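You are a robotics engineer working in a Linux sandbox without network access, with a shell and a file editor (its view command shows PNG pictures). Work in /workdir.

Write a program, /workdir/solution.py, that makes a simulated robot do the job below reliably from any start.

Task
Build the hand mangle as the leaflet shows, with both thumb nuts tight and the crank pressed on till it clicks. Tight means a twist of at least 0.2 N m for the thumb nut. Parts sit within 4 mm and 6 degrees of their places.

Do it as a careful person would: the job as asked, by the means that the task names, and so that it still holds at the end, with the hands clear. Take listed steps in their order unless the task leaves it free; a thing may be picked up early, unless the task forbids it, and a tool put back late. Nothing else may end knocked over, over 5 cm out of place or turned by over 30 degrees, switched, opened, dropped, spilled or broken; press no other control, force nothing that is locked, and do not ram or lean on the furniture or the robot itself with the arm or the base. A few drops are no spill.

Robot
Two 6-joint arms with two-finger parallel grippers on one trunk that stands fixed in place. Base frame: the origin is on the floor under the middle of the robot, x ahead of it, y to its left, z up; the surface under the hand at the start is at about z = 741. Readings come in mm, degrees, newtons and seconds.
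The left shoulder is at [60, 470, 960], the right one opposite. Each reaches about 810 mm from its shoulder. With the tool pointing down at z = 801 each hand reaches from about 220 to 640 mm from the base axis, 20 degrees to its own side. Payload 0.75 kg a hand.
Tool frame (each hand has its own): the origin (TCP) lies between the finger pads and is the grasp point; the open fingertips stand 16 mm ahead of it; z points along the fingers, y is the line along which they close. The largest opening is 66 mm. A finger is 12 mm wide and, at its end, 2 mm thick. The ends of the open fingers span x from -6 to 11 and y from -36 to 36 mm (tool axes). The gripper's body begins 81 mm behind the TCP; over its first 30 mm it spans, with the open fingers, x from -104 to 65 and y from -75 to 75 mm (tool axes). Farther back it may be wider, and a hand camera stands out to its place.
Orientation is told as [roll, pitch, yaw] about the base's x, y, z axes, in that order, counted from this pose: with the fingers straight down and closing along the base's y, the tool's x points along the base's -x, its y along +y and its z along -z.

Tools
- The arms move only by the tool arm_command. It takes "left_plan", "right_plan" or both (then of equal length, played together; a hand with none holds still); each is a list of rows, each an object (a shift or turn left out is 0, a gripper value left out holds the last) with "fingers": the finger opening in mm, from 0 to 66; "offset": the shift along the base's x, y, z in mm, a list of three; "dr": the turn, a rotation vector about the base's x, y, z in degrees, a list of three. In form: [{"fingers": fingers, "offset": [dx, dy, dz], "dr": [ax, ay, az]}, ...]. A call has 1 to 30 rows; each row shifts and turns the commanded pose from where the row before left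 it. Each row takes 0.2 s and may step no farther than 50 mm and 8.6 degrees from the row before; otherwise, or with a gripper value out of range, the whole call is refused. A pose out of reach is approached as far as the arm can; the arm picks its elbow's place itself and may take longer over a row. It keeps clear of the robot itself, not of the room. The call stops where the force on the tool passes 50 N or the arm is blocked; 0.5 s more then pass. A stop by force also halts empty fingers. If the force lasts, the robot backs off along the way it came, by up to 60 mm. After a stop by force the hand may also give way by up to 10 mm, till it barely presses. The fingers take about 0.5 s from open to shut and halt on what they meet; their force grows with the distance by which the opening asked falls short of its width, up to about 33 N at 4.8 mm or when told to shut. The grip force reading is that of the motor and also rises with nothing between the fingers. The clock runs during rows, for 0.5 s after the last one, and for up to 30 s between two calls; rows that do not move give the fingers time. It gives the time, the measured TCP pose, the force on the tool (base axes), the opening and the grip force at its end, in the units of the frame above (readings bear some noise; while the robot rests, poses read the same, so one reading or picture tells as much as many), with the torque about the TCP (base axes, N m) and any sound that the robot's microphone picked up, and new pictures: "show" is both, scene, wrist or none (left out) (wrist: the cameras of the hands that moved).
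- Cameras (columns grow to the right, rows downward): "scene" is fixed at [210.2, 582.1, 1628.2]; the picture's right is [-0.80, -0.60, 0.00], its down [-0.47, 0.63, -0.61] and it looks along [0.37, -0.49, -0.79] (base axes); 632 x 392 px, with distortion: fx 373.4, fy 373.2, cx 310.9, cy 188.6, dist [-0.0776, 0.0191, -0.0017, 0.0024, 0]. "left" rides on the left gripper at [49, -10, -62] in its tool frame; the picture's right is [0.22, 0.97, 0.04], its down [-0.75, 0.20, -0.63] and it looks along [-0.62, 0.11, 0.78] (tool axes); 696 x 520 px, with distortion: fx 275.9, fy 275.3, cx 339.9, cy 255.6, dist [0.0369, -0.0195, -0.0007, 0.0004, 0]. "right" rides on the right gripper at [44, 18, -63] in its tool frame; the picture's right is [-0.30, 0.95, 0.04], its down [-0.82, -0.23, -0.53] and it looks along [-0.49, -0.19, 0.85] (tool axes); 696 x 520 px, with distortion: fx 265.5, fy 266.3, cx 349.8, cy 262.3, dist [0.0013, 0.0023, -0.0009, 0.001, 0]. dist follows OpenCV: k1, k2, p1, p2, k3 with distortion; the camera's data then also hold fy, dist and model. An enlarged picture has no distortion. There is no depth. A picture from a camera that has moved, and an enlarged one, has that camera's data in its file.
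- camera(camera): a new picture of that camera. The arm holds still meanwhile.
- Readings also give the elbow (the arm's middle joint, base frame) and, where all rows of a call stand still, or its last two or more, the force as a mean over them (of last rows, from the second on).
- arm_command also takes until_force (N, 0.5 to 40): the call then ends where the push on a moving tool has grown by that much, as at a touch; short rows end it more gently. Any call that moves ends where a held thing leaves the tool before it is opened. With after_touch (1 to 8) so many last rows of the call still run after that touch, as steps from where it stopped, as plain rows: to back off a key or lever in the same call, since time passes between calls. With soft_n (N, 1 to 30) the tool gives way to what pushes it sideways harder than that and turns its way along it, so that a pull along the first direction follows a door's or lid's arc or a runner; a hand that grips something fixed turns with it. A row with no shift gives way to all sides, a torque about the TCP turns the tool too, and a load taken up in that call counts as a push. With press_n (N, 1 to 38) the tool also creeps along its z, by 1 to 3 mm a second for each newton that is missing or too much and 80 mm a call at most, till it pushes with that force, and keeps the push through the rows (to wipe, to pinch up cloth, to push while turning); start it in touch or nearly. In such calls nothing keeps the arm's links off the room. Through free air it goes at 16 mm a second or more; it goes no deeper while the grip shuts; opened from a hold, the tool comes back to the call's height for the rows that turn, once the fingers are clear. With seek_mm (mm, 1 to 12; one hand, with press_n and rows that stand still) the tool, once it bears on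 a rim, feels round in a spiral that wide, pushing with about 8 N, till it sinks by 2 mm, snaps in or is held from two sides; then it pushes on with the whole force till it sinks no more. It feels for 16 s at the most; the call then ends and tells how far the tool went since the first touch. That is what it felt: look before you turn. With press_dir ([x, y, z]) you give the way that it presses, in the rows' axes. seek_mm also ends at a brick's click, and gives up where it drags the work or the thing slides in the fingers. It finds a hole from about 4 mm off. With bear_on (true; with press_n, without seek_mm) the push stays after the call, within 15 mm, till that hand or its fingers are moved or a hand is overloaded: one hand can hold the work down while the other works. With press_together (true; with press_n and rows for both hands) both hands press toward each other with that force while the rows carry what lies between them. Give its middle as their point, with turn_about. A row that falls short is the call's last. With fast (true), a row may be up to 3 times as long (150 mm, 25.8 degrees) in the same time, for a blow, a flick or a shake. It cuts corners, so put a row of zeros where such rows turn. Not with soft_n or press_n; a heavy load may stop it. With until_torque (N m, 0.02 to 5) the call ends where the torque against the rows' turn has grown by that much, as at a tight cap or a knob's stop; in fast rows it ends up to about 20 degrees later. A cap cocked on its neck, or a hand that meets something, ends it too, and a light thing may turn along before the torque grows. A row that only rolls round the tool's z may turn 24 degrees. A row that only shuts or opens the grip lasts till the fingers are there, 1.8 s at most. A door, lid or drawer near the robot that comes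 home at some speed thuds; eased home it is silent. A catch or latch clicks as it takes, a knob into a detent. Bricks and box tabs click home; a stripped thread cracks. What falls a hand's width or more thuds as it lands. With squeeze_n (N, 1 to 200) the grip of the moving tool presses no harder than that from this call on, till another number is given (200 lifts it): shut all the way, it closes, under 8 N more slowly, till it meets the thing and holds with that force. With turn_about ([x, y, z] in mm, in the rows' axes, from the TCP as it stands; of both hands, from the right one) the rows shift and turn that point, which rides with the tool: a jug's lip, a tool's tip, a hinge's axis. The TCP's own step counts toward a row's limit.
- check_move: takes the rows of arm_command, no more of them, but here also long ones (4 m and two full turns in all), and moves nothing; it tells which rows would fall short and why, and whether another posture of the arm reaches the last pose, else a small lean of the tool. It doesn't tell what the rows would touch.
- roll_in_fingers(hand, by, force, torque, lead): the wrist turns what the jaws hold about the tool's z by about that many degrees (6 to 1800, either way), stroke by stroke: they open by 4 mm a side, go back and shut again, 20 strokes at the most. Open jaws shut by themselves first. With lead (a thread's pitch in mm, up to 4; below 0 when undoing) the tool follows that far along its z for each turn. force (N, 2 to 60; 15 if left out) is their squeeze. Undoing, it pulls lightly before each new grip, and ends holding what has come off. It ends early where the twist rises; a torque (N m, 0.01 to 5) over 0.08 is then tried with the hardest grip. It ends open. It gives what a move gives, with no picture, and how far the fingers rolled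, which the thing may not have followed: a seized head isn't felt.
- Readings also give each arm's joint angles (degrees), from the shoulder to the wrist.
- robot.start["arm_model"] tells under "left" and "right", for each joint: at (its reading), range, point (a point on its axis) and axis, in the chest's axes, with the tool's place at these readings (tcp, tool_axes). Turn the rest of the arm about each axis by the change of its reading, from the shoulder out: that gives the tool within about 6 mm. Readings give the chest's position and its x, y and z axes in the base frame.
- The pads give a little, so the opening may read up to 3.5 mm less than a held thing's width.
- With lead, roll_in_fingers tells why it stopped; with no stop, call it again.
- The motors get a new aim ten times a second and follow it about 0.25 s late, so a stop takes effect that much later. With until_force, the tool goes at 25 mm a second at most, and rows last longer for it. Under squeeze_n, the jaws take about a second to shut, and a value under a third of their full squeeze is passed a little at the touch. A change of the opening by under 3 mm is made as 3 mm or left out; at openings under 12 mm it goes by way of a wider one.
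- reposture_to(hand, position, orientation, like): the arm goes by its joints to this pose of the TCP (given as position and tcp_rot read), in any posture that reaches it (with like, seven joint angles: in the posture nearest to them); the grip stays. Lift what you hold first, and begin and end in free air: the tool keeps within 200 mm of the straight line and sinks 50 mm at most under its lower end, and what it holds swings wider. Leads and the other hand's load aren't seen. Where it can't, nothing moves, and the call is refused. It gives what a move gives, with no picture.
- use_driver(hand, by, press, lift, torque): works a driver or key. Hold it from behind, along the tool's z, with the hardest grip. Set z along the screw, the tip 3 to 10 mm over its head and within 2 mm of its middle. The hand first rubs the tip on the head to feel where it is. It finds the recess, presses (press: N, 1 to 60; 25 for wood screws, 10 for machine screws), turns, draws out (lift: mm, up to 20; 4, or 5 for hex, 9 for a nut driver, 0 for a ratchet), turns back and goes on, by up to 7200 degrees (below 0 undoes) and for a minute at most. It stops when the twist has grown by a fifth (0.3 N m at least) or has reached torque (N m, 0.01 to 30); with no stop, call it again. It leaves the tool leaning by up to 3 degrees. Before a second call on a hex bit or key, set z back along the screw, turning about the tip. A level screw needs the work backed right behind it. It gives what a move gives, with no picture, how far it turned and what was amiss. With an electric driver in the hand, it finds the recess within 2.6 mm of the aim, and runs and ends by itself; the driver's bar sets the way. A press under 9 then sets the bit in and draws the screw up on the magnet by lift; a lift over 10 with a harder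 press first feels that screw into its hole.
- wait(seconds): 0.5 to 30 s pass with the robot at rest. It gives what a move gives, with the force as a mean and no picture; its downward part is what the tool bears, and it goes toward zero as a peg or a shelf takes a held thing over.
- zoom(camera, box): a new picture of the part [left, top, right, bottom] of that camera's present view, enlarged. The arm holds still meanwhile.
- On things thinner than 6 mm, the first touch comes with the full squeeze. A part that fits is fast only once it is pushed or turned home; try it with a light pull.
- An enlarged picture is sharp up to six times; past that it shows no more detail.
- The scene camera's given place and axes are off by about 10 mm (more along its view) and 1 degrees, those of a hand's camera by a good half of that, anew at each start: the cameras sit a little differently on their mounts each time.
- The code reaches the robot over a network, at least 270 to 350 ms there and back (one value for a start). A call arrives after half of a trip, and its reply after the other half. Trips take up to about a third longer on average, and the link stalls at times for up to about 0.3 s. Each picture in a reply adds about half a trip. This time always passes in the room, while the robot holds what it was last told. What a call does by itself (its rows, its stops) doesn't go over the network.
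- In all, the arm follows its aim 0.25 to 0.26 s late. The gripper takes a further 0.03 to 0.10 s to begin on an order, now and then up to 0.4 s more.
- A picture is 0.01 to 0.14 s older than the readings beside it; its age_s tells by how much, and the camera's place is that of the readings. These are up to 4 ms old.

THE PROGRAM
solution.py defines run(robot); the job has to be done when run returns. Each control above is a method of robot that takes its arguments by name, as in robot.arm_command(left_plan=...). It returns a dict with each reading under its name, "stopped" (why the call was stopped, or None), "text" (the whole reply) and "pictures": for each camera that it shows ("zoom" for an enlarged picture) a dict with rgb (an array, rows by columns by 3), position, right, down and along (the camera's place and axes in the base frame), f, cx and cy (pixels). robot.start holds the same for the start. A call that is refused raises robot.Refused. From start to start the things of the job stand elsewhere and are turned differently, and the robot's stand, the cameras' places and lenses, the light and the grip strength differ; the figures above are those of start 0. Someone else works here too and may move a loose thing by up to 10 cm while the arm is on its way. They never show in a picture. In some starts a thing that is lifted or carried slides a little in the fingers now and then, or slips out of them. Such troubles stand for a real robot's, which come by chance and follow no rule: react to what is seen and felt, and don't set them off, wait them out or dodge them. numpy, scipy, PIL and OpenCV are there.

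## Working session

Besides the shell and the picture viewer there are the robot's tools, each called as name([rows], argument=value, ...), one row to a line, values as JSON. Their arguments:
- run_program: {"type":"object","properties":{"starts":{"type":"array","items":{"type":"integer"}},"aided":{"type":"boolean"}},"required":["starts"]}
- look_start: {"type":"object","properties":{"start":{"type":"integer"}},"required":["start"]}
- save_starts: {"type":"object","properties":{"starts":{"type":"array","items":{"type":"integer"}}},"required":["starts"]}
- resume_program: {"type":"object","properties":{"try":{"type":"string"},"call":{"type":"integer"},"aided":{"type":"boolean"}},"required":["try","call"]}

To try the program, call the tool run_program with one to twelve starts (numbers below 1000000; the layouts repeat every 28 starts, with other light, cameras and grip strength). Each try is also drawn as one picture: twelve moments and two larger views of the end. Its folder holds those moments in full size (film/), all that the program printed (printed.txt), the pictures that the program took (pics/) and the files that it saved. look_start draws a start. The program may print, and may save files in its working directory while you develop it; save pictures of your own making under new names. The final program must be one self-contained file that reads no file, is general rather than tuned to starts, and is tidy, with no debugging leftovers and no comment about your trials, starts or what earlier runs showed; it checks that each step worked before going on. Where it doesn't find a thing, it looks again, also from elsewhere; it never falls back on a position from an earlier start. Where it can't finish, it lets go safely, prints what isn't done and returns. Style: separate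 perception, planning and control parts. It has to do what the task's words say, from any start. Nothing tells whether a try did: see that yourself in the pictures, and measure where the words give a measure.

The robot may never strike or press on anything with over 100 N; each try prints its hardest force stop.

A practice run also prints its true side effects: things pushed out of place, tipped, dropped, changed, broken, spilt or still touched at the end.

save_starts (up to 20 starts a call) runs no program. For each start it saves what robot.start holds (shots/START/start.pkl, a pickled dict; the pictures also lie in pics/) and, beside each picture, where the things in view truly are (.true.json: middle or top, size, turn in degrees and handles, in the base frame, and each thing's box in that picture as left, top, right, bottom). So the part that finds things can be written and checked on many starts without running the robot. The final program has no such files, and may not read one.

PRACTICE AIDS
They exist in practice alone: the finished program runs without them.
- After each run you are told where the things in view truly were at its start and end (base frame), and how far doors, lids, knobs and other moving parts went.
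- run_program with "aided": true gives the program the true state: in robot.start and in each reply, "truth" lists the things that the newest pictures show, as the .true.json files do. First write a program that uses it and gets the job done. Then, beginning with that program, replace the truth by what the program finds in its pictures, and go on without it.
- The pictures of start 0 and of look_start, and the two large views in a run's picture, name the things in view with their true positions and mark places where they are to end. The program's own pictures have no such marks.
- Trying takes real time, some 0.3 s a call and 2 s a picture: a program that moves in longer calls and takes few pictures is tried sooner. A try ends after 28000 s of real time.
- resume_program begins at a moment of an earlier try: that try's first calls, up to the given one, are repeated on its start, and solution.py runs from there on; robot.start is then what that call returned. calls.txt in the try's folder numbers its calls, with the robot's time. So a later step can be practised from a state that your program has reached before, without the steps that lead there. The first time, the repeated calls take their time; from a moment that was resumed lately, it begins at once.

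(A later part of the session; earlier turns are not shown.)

View /workdir/m.png

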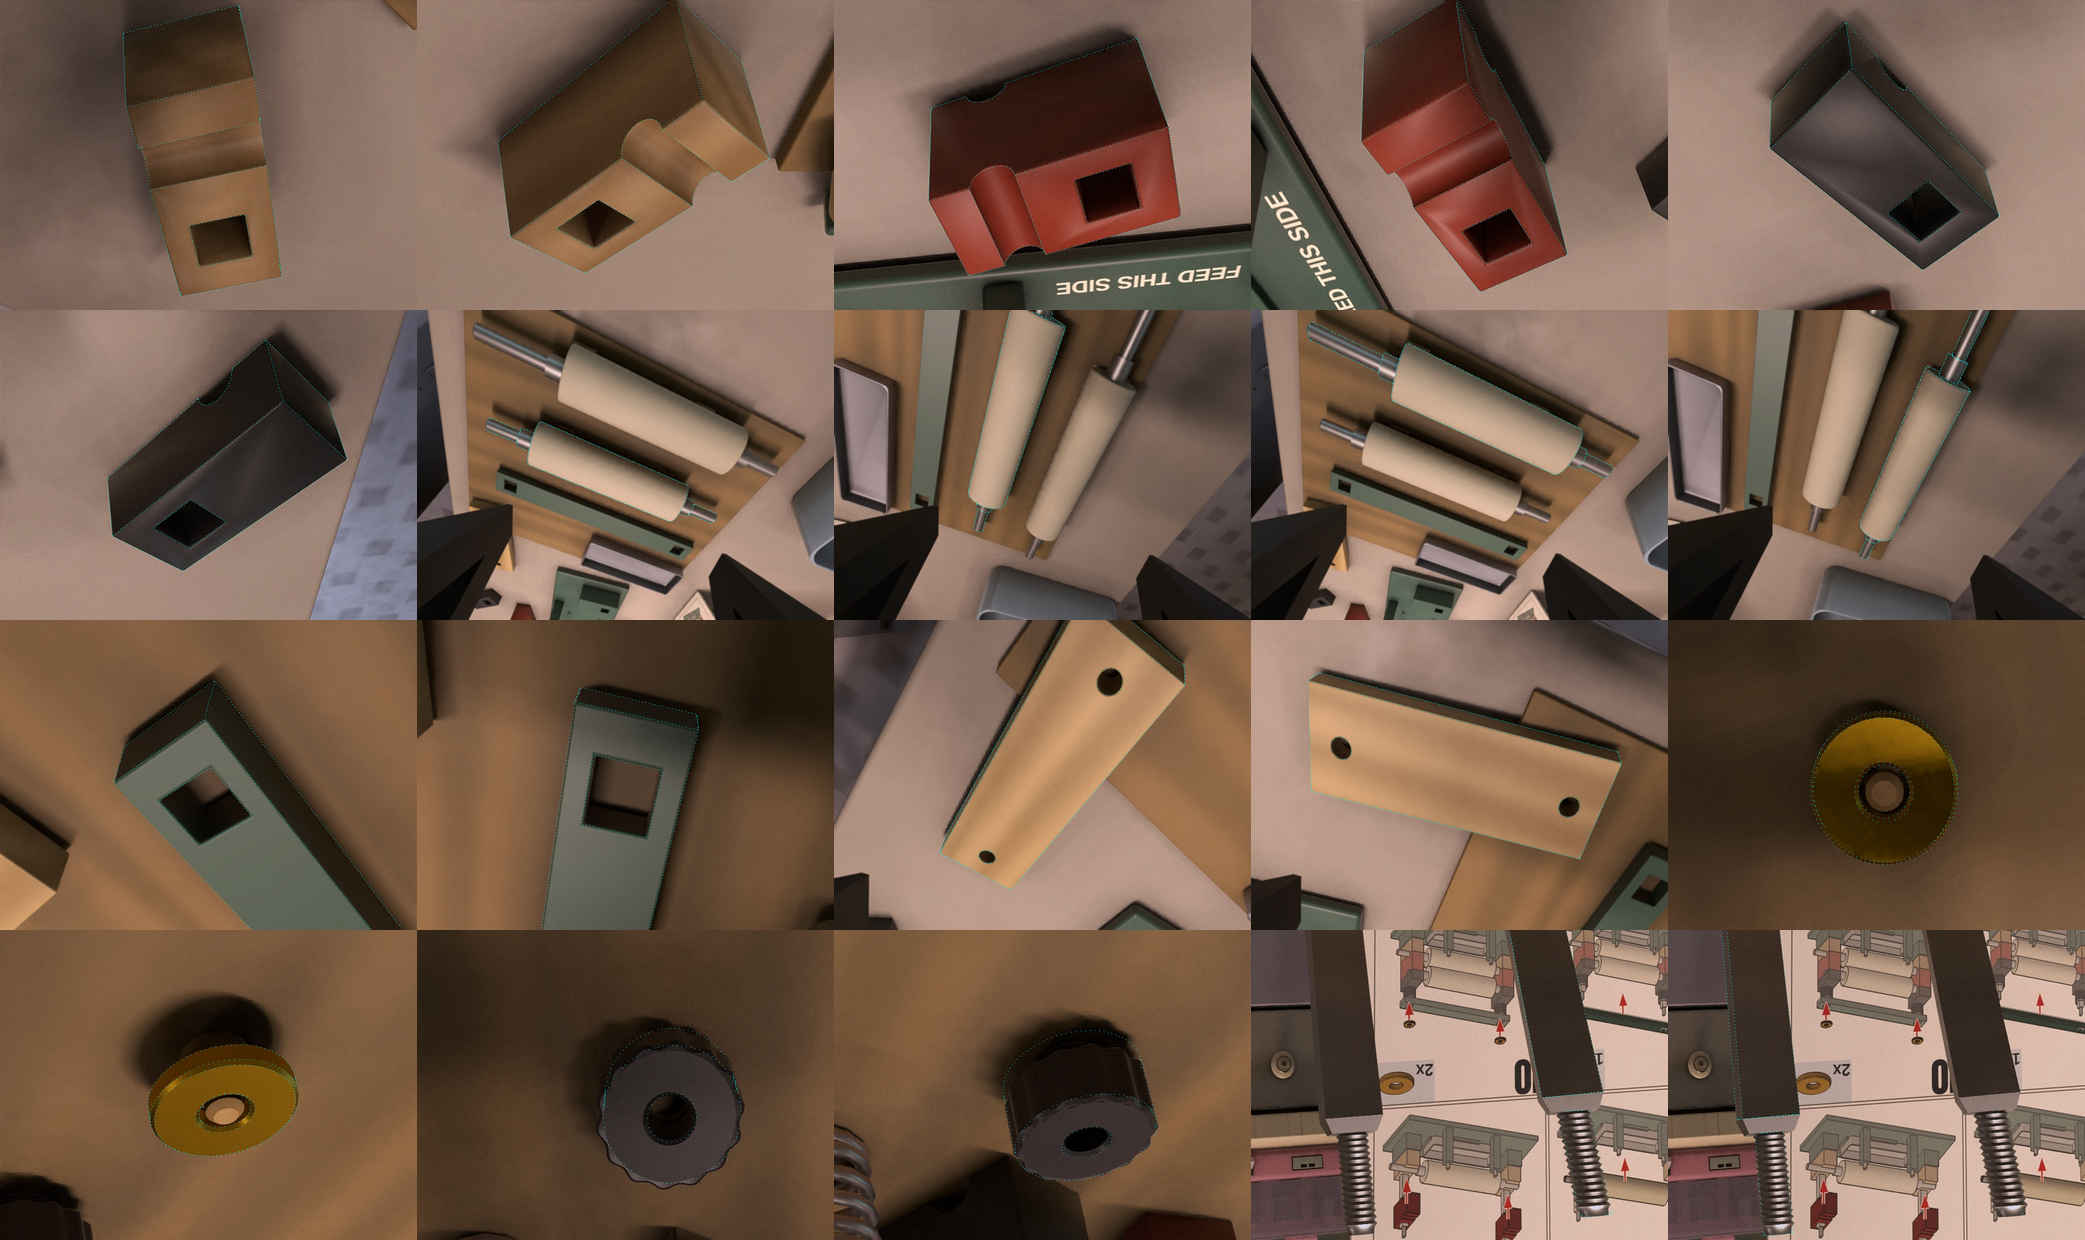

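```bash
cd /workdir && ls -la . src dev runs && cat src/a_geom.py && cat src/c_vision.py
```

```text
.:
total 12788
drwxr-xr-x  8 agent agent    4096 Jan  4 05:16 .
drwxr-xr-x 22 root  root     4096 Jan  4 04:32 ..
drwxr-xr-x  2 agent agent    4096 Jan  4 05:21 dev
-rw-r--r--  1 agent agent 3645420 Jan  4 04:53 leaf.png
-rw-r--r--  1 agent agent 2885868 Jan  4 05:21 m.png
-rw-r--r--  1 agent agent 3219983 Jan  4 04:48 m1.png
-rw-r--r--  1 agent agent 3292589 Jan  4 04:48 m2.png
-rw-r--r--  1 agent agent     816 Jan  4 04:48 mont.py
drwxr-xr-x  2 agent agent    4096 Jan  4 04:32 pics
drwxr-xr-x 10 agent agent    4096 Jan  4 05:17 runs
drwxr-xr-x 22 agent agent    4096 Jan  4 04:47 shots
-rw-r--r--  1 agent agent    8143 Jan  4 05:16 solution.py
drwxr-xr-x  2 agent agent    4096 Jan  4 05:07 src
drwxr-xr-x  3 agent agent    4096 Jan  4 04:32 start0

dev:
total 80
drwxr-xr-x 2 agent agent 4096 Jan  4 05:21 .
drwxr-xr-x 8 agent agent 4096 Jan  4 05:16 ..
-rw-r--r-- 1 agent agent 2402 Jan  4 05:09 armfit.py
-rw-r--r-- 1 agent agent  817 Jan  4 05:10 armlib.py
-rw-r--r-- 1 agent agent 2609 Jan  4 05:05 ba0.py
-rw-r--r-- 1 agent agent 5883 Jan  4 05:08 base.pkl
-rw-r--r-- 1 agent agent 1761 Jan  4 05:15 fing0.py
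-rw-r--r-- 1 agent agent 2244 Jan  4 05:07 fitbase.py
-rw-r--r-- 1 agent agent 3813 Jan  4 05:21 fitparts.py
-rw-r--r-- 1 agent agent 3113 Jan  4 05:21 lib.py
-rw-r--r-- 1 agent agent 6687 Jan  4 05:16 mini.py
-rw-r--r-- 1 agent agent  891 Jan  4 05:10 plot.py
-rw-r--r-- 1 agent agent  352 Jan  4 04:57 show.py
-rw-r--r-- 1 agent agent  641 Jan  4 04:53 stitch.py
-rw-r--r-- 1 agent agent  653 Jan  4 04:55 t1.py
-rw-r--r-- 1 agent agent 1321 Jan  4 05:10 t2.py
-rw-r--r-- 1 agent agent  434 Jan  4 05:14 t3.py
-rw-r--r-- 1 agent agent  282 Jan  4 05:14 t4.py

runs:
total 40
drwxr-xr-x 10 agent agent 4096 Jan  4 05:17 .
drwxr-xr-x  8 agent agent 4096 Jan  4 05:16 ..
drwxr-xr-x  4 agent agent 4096 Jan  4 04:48 002_start0
drwxr-xr-x  4 agent agent 4096 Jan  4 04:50 003_start0
drwxr-xr-x  4 agent agent 4096 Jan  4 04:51 004_start0
drwxr-xr-x  4 agent agent 4096 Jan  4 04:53 005_start0
drwxr-xr-x  4 agent agent 4096 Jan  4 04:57 006_start0
drwxr-xr-x  4 agent agent 4096 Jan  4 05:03 007_start0
drwxr-xr-x  4 agent agent 4096 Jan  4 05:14 008_start0
drwxr-xr-x  4 agent agent 4096 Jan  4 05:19 009_start0

src:
total 32
drwxr-xr-x 2 agent agent  4096 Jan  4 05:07 .
drwxr-xr-x 8 agent agent  4096 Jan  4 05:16 ..
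-rw-r--r-- 1 agent agent  7432 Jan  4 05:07 a_geom.py
-rw-r--r-- 1 agent agent 12488 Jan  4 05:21 c_vision.py
import itertools
from dataclasses import dataclass, field
from functools import cached_property

import cv2
import numpy as np
from scipy.spatial import ConvexHull
from scipy.spatial.transform import Rotation

# =============================================================================
# Geometry (mm and radians; a pose is a 4 x 4 matrix)
# =============================================================================

DEG = np.pi / 180
X, Y, Z = np.eye(3)
norm = np.linalg.norm


def unit(v):
    v = np.asarray(v, float)
    return v / np.maximum(norm(v, axis=-1, keepdims=True), 1e-12)


def wrap(angle, period=2 * np.pi):
    return (angle + period / 2) % period - period / 2


def pose(position=(0, 0, 0), rotation=None):
    T = np.eye(4)
    T[:3, 3] = position
    if rotation is not None:
        T[:3, :3] = rotation
    return T


def shift(x=0.0, y=0.0, z=0.0):
    return pose((x, y, z))


def rotation_matrix(vector):
    return cv2.Rodrigues(np.asarray(vector, float))[0]


def rotation_vector(matrix):
    return Rotation.from_matrix(matrix[:3, :3]).as_rotvec()


def turn(axis, angle, about=(0, 0, 0)):
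    R = rotation_matrix(np.asarray(axis) * angle)
    return pose(about - R @ about, R)


def inverse(T):
    return pose(-T[:3, :3].T @ T[:3, 3], T[:3, :3].T)


def apply(T, points):
    return np.asarray(points, float) @ T[:3, :3].T + T[:3, 3]


def upright(x, y, z, yaw=0.0):
    return shift(x, y, z) @ turn(Z, yaw)


def yaw_of(T):
    return np.arctan2(T[1, 0] - T[0, 1], T[0, 0] + T[1, 1])


def angle_between(a, b):
    return np.arccos(np.clip(unit(a) @ unit(b), -1, 1))


def moved(T, twist, pivot):
    """T after a shift twist[:3] and a turn twist[3:] about the pivot."""
    R = rotation_matrix(twist[3:])
    return pose(pivot - R @ pivot + twist[:3], R) @ T


def twist_between(A, B, pivot):
    """The twist about the pivot that moves pose A to pose B."""
    D = B @ inverse(A)
    return np.r_[apply(D, pivot) - pivot, rotation_vector(D)]


def blend(A, B, share):
    return moved(A, share * twist_between(A, B, A[:3, 3]), A[:3, 3])


def across(axis):
    """Two unit vectors at right angles to the axis and to each other."""
    u = unit(np.cross(axis, X if abs(axis[0]) < 0.7 else Y))
    return u, np.cross(axis, u)


def corners(low, high):
    return np.array(list(itertools.product(*zip(low, high))), float)


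class Solid:
    """A convex body, kept as its vertices and its bounding planes."""

    def __init__(self, vertices, planes=None):
        self.vertices = np.asarray(vertices, float)
        if planes is None:
            planes = np.unique(ConvexHull(self.vertices).equations.round(5), axis=0)
        self.planes = planes

    def placed(self, T):
        normals = self.planes[:, :3] @ T[:3, :3].T
        return Solid(apply(T, self.vertices), np.c_[normals, self.planes[:, 3] - normals @ T[:3, 3]])

    def distance(self, points):
        """A lower bound of each point's distance; below zero inside."""
        return (points @ self.planes[:, :3].T + self.planes[:, 3]).max(-1)

    def hides(self, points, eye, margin):
        """Which points lie behind the body, grown by the margin, as seen from the eye."""
        start = points @ self.planes[:, :3].T + self.planes[:, 3] - margin
        slope = (eye - points) @ self.planes[:, :3].T
        crossing = -start / np.where(np.abs(slope) < 1e-9, 1e-9, slope)
        enter = np.where(slope < 0, crossing, 0).max(1)
        leave = np.where(slope >= 0, crossing, 1).min(1)
        return np.maximum(enter, 0) < np.minimum(leave, 1)


class Shape:
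    """A thing's convex bodies, and the edges that a picture of it shows."""

    SPACING = 0.8

    def __init__(self):
        self.solids, self.lines, self.rounds = [], [], []

    def path(self, points, weight=1.0, closed=False):
        points = np.asarray(points, float)
        if closed:
            points = np.r_[points, points[:1]]
            self.lines.append((a, b, weight))
        return self

    def rectangle(self, centre, half_x, half_y, weight=1.0):
        steps = [(-half_x, -half_y, 0), (half_x, -half_y, 0), (half_x, half_y, 0), (-half_x, half_y, 0)]
        return self.path(np.add(centre, steps), weight, closed=True)

    def circle(self, centre, axis, radius, weight=1.0):
        u, v = across(axis)
        angles = np.arange(32)[:, None] * np.pi / 16
        return self.path(centre + radius * (np.cos(angles) * u + np.sin(angles) * v), weight, closed=True)

    def body(self, vertices):
        self.solids.append(Solid(vertices))
        return self

    def block(self, low, high):
        return self.body(corners(low, high))

    def box(self, low, high, top=1.0, sides=1.0, foot=1.0):
        middle, half = np.add(low, high) / 2, np.subtract(high, low) / 2
        self.rectangle(middle + half * Z, half[0], half[1], top)
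        self.rectangle(middle - half * Z, half[0], half[1], foot)
        for x, y in itertools.product(*zip(low[:2], high[:2])):
            self.path([(x, y, low[2]), (x, y, high[2])], sides)
        return self.block(low, high)

    def rod(self, a, b, radius, end_radius=None, sides=1.0, ends=(1.0, 1.0), solid=True):
        a, b = np.asarray(a, float), np.asarray(b, float)
        radii = (radius, radius if end_radius is None else end_radius)
        axis = unit(b - a)
        self.rounds.append((a, b, *radii, sides))
        for centre, r, weight in zip((a, b), radii, ends):
            self.circle(centre, axis, r, weight)
        if solid:
            u, v = across(axis)
            angles = np.arange(12)[:, None] * np.pi / 6
            rim = np.cos(angles) * u + np.sin(angles) * v
            self.body(np.r_[a + radii[0] * rim, b + radii[1] * rim])
        return self

    @classmethod
    def _sample(cls, lines):
        rows = [np.zeros((0, 7))]
        for a, b, weight in lines:
            if weight > 0:
                n = max(1, round(norm(b - a) / cls.SPACING))
                share = (np.arange(n)[:, None] + 0.5) / n
                rows.append(np.c_[a + share * (b - a), np.tile(np.r_[unit(b - a), weight], (n, 1))])
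        return np.concatenate(rows)

    @cached_property
    def _fixed_samples(self):
        return self._sample(self.lines)

    @cached_property
    def vertices(self):
        return np.concatenate([solid.vertices for solid in self.solids])

    @cached_property
    def middle(self):
        return (self.vertices.min(0) + self.vertices.max(0)) / 2

    @cached_property
    def radius(self):
        return norm(self.vertices - self.middle, axis=1).max()

    def edges(self, eye):
        """Rows of point, direction and weight, with the outlines of round bodies as seen from the eye."""
        outlines = []
        for a, b, radius_a, radius_b, weight in self.rounds:
            axis = unit(b - a)
            toward = eye - a - (eye - a) @ axis * axis
            cosine = (radius_a + (radius_b - radius_a) * ((eye - a) @ axis) / norm(b - a)) / max(norm(toward), 1e-6)
            if abs(cosine) < 0.95:
                for side in (-1, 1):
                    out = cosine * unit(toward) + side * np.sqrt(1 - cosine ** 2) * np.cross(axis, unit(toward))
                    outlines.append((a + radius_a * out, b + radius_b * out, weight))
        return np.r_[self._fixed_samples, self._sample(outlines)]

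    def placed(self, T):
        return [solid.placed(T) for solid in self.solids]
# =============================================================================
# Perception: fitting shapes to the edges in pictures
# =============================================================================

class Picture:
    """A picture without distortion, and the pose of the camera that took it."""

    BINS = 8
    DARK = 24

    def __init__(self, data, camera, screens=()):
        self.focal = np.array([data['f'], data.get('fy', data['f'])], float)
        self.centre = np.array([data['cx'], data['cy']], float)
        self.rgb = np.ascontiguousarray(data['rgb'])
        self.size = np.array(self.rgb.shape[1::-1])
        self.border = 3
        if np.any(data.get('dist', 0)):
            K = np.array([[self.focal[0], 0, self.centre[0]], [0, self.focal[1], self.centre[1]], [0, 0, 1]])
            maps = cv2.initUndistortRectifyMap(K, np.array(data['dist'], float), None, K, tuple(self.size), cv2.CV_32FC1)
            self.rgb = cv2.remap(self.rgb, *maps, cv2.INTER_CUBIC, borderMode=cv2.BORDER_REPLICATE)
            self.border = 10
        self.camera = camera
        self.screens = list(screens)
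        self._responses = {}

    @property
    def eye(self):
        return self.camera[:3, 3]

    def local(self, points):
        return (np.asarray(points, float) - self.eye) @ self.camera[:3, :3]

    def pixels(self, points):
        local = self.local(points)
        return local[..., :2] / np.maximum(local[..., 2:], 1.0) * self.focal + self.centre

    def scale(self, point):
        """Pixels per mm at a point."""
        return self.focal[0] / max(self.local(point)[2], 20.0)

    def rays(self, pixels):
        plane = (np.asarray(pixels, float) - self.centre) / self.focal
        return np.concatenate([plane, np.ones_like(plane[..., :1])], -1) @ self.camera[:3, :3].T

    def on_level(self, pixels, z):
        rays = self.rays(pixels)
        return self.eye + rays * (z - self.eye[2]) / np.minimum(rays[..., 2:], -1e-3)

    def shows(self, points, screens=()):
        """Which points lie in the picture, behind neither the given solids nor the camera's own hand."""
        points = np.asarray(points, float)
        pixels = self.pixels(points)
        seen = (self.local(points)[:, 2] > 10) & np.all((pixels > self.border) & (pixels < self.size - self.border), 1)
        for solid in screens:
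            seen[seen] = ~solid.hides(points[seen], self.eye, -0.25)
        local = self.local(points)
        for solid in self.screens:
            seen[seen] = ~solid.hides(local[seen], np.zeros(3), 0.0)
        return seen

    def sample(self, image, pixels):
        pixels = np.asarray(pixels, np.float32)
        flat = pixels.reshape(-1, 2)
        padded = np.pad(flat, ((0, -len(flat) % 512 or 512), (0, 0))).reshape(-1, 512, 2)
        values = cv2.remap(image, padded, None, cv2.INTER_LINEAR, borderMode=cv2.BORDER_REPLICATE)
        return values.reshape(-1, *image.shape[2:])[:len(flat)].reshape(*pixels.shape[:-1], *image.shape[2:])

    @cached_property
    def smooth(self):
        return cv2.GaussianBlur(self.rgb.astype(np.float32), (0, 0), 0.7)

    @cached_property
    def _gradient(self):
        smooth = cv2.GaussianBlur(np.log(self.smooth + self.DARK), (0, 0), 0.7)
        gx, gy = (cv2.Sobel(smooth, cv2.CV_32F, *order, scale=1 / 8) for order in ((1, 0), (0, 1)))
        xx, xy, yy = (cv2.GaussianBlur((a * b).sum(2), (0, 0), 0.8) for a, b in ((gx, gx), (gx, gy), (gy, gy)))
        return np.sqrt(np.hypot(xx - yy, 2 * xy)), 0.5 * np.arctan2(2 * xy, xx - yy)

    @cached_property
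    def faint(self):
        """The gradient at which an edge counts half."""
        return max(0.025, 4.0 * float(np.percentile(self._gradient[0][::3, ::3], 35)))

    def response(self, spread):
        """For each direction of an edge's normal, how strong such an edge is within the spread of each pixel."""
        if spread not in self._responses:
            strength, direction = self._gradient
            around = cv2.GaussianBlur(strength, (0, 0), 4.0)
            strength = strength ** 2 / (strength ** 2 + self.faint ** 2 + (0.8 * around) ** 2)
            disc = cv2.getStructuringElement(cv2.MORPH_ELLIPSE, (spread | 1, spread | 1))
            layers = [strength * np.cos(direction - k * np.pi / self.BINS) ** 8 for k in range(self.BINS)]
            self._responses[spread] = np.stack([cv2.GaussianBlur(cv2.dilate(layer.astype(np.float32), disc), (0, 0), spread / 2)
                                                for layer in layers])
        return self._responses[spread]


class Outline:
    """The edge points of a placed shape that one picture should show."""

    def __init__(self, picture, shape, T, screens=(), most=500):
        self.picture = picture
        rows = shape.edges(apply(inverse(T), picture.eye))
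        points, along = apply(T, rows[:, :3]), rows[:, 3:6] @ T[:3, :3].T
        step = picture.pixels(points + along * shape.SPACING) - picture.pixels(points)
        length = np.minimum(norm(step, axis=1), 8.0) * picture.shows(points)
        pitch = max(2.5, length.sum() / (2 * most))
        keep = np.flatnonzero(np.diff(np.floor(np.cumsum(length) / pitch), prepend=0) > 0)
        keep = keep[picture.shows(points[keep], [*shape.placed(T), *screens])]
        self.pitch = pitch
        self.points, self.weights = points[keep], rows[keep, 6]
        self.tangents = unit(step[keep])
        self.normals = self.tangents[:, ::-1] * (1, -1)
        self.pixels = picture.pixels(self.points)

    def __len__(self):
        return len(self.points)

    def jacobian(self, pivot):
        """How far each edge point moves along its normal, in pixels, for a twist about the pivot."""
        local = self.picture.local(self.points)
        pull = self.normals * self.picture.focal / local[:, 2:]
        pull = np.c_[pull, -(pull * local[:, :2]).sum(1) / local[:, 2]] @ self.picture.camera[:3, :3].T
        return np.c_[pull, np.cross(self.points - pivot, pull)]

    def match(self, twists, pivot, spread):
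        """For each twist, the summed edge strength under the moved outline."""
        picture = self.picture
        turns = Rotation.from_rotvec(twists[:, 3:]).as_matrix().astype(np.float32)
        points = (self.points - pivot).astype(np.float32) @ turns.transpose(0, 2, 1) + (pivot + twists[:, None, :3])
        pixels = np.clip(np.rint(picture.pixels(points)).astype(int), 0, picture.size - 1)
        bins = np.rint(np.arctan2(self.normals[:, 1], self.normals[:, 0]) * picture.BINS / np.pi).astype(int) % picture.BINS
        return picture.response(spread)[bins, pixels[..., 1], pixels[..., 0]] @ self.weights

    def nearby_edges(self, reach):
        """Offsets and strengths of the edges that cross each point's normal within reach pixels."""
        steps = np.arange(-reach - 2, reach + 3)
        lanes = np.linspace(-0.5, 0.5, 3) * min(max(self.pitch, 3.0), 5.0)
        spots = (self.pixels[:, None, None] + self.normals[:, None, None] * steps[:, None, None]
                 + self.tangents[:, None, None] * lanes[:, None])
        profile = self.picture.sample(self.picture.smooth, spots).mean(2)
        change = (profile[:, 2:] - profile[:, :-2]) / 2
        slope = norm(change, axis=2)
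        before, here, after = slope[:, :-2], slope[:, 1:-1], slope[:, 2:]
        peak = (here > before) & (here >= after)
        offsets = steps[2:-2] + np.where(peak, 0.5 * (after - before) / np.maximum(2 * here - before - after, 1e-9), 0)
        contrast = norm(change[:, 1:-1] / (profile[:, 2:-2] + self.picture.DARK), axis=2)
        return offsets, peak * contrast ** 2 / (contrast ** 2 + self.picture.faint ** 2)


@dataclass
class Fit:
    """A pose found in pictures: match is the share of its outline that they bear out."""
    pose: np.ndarray
    match: float
    count: int
    pivot: np.ndarray
    information: np.ndarray
    covariance: np.ndarray

    def doubt(self, point):
        """The standard error of a point's position."""
        lever = np.c_[np.eye(3), np.cross(np.eye(3), point - self.pivot).T]
        return np.sqrt(max(np.linalg.eigvalsh(lever @ self.covariance @ lever.T)[-1], 0.0))


def freedom(pivot, shifts=(0, 0, 0), turns=(0, 0, 0), about=None, axes=None):
    """Columns of twists about the pivot, each one standard error large; the turns are about another point if given."""
    axes = np.eye(3) if axes is None else axes[:3, :3]
    lever = np.zeros(3) if about is None else pivot - about
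    columns = [np.r_[size * axis, 0, 0, 0] for size, axis in zip(np.broadcast_to(shifts, 3), axes.T)]
    columns += [size * DEG * np.r_[np.cross(axis, lever), axis] for size, axis in zip(np.broadcast_to(turns, 3), axes.T)]
    return np.array(columns).T


def search_pose(pictures, shape, T, pivot, basis, screens=(), keep=3):
    """The few best poses within the basis' freedom, by an annealed random search on blurred edges."""
    outlines = [outline for outline in (Outline(p, shape, T, screens, 160) for p in pictures) if len(outline)]
    if not outlines:
        return [T]
    rng = np.random.default_rng(0)
    jacobian = np.concatenate([outline.jacobian(pivot) for outline in outlines]) @ basis
    _, gains, directions = np.linalg.svd(jacobian / np.sqrt(len(jacobian)), full_matrices=False)
    basis = basis @ directions.T
    total = sum(outline.weights.sum() for outline in outlines)
    cloud = rng.normal(size=(2500, len(gains))) * 1.2
    cloud[0] = 0
    for spread in [s for s in (17, 9, 5) if s < gains[0]] + [3, 3, 1]:
        score = sum(outline.match(cloud @ basis.T, pivot, spread) for outline in outlines) / total
        score -= 0.004 * (cloud ** 2).sum(1)
        order = list(np.argsort(-score)[:600])
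        leaders = []
        while order and len(leaders) < 24:
            leaders.append(cloud[order[0]])
            apart = norm((cloud[order] - leaders[-1]) * gains, axis=1) > 0.6 * spread + 1
            order = list(np.array(order)[apart])
        steps = np.minimum(0.35 * (spread + 1) / np.maximum(gains, 1e-6), 0.5)
        cloud = np.repeat(leaders, 50, 0)
        cloud = np.r_[leaders, cloud + rng.normal(size=cloud.shape) * steps * rng.uniform(0.3, 1.2, (len(cloud), 1))]
    return [moved(T, basis @ leader, pivot) for leader in leaders[:keep]]


def refine_pose(pictures, shape, T, expected, pivot, basis, screens=(), reaches=(6, 3)):
    """Robust least squares on the nearest edges, drawn toward the expected pose as the basis allows."""
    state = np.linalg.lstsq(basis, twist_between(expected, T, pivot), rcond=1e-6)[0]
    information, match, count = np.zeros((6, 6)), 0.0, 0
    for reach in reaches:
        T = moved(expected, basis @ state, pivot)
        outlines = [outline for outline in (Outline(p, shape, T, screens) for p in pictures) if len(outline)]
        if not outlines:
            break
        offsets, strengths = (np.concatenate(part) for part in zip(*(o.nearby_edges(reach) for o in outlines)))
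        full = np.concatenate([o.jacobian(pivot) for o in outlines])
        weights = np.concatenate([o.weights for o in outlines])
        noise = np.hypot(0.5, 0.12 * norm(full[:, :3], axis=1))
        worth = np.concatenate([np.full(len(o), min(1.0, o.pitch / 25)) for o in outlines]) / noise ** 2
        jacobian, step, count = full @ basis, np.zeros(len(state)), len(full)
        for width in np.geomspace(reach / 2, reach / 4, 7):
            error = offsets - (jacobian @ step)[:, None]
            likely = strengths * np.exp(-0.5 * (error / np.hypot(width, noise)[:, None]) ** 2)
            best = (np.arange(count), likely.argmax(1))
            trust = likely[best] * weights * worth
            system = jacobian.T @ (jacobian * trust[:, None]) + np.eye(len(state))
            step = np.linalg.solve(system, jacobian.T @ (trust * offsets[best]) - state)
        state = state + step
        information = full.T @ (full * trust[:, None])
        match = likely[best] @ weights / weights.sum()
    covariance = basis @ np.linalg.inv(basis.T @ information @ basis + np.eye(len(state))) @ basis.T
    return Fit(moved(expected, basis @ state, pivot), match, count, pivot, information, covariance)


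def fit_pose(pictures, shape, expected, pivot, basis, screens=()):
    """The best fit of a shape near its expected pose."""
    starts = search_pose(pictures, shape, expected, pivot, basis, screens)
    fits = [refine_pose(pictures, shape, T, expected, pivot, basis, screens) for T in starts]
    return max(fits, key=lambda fit: fit.match)
```

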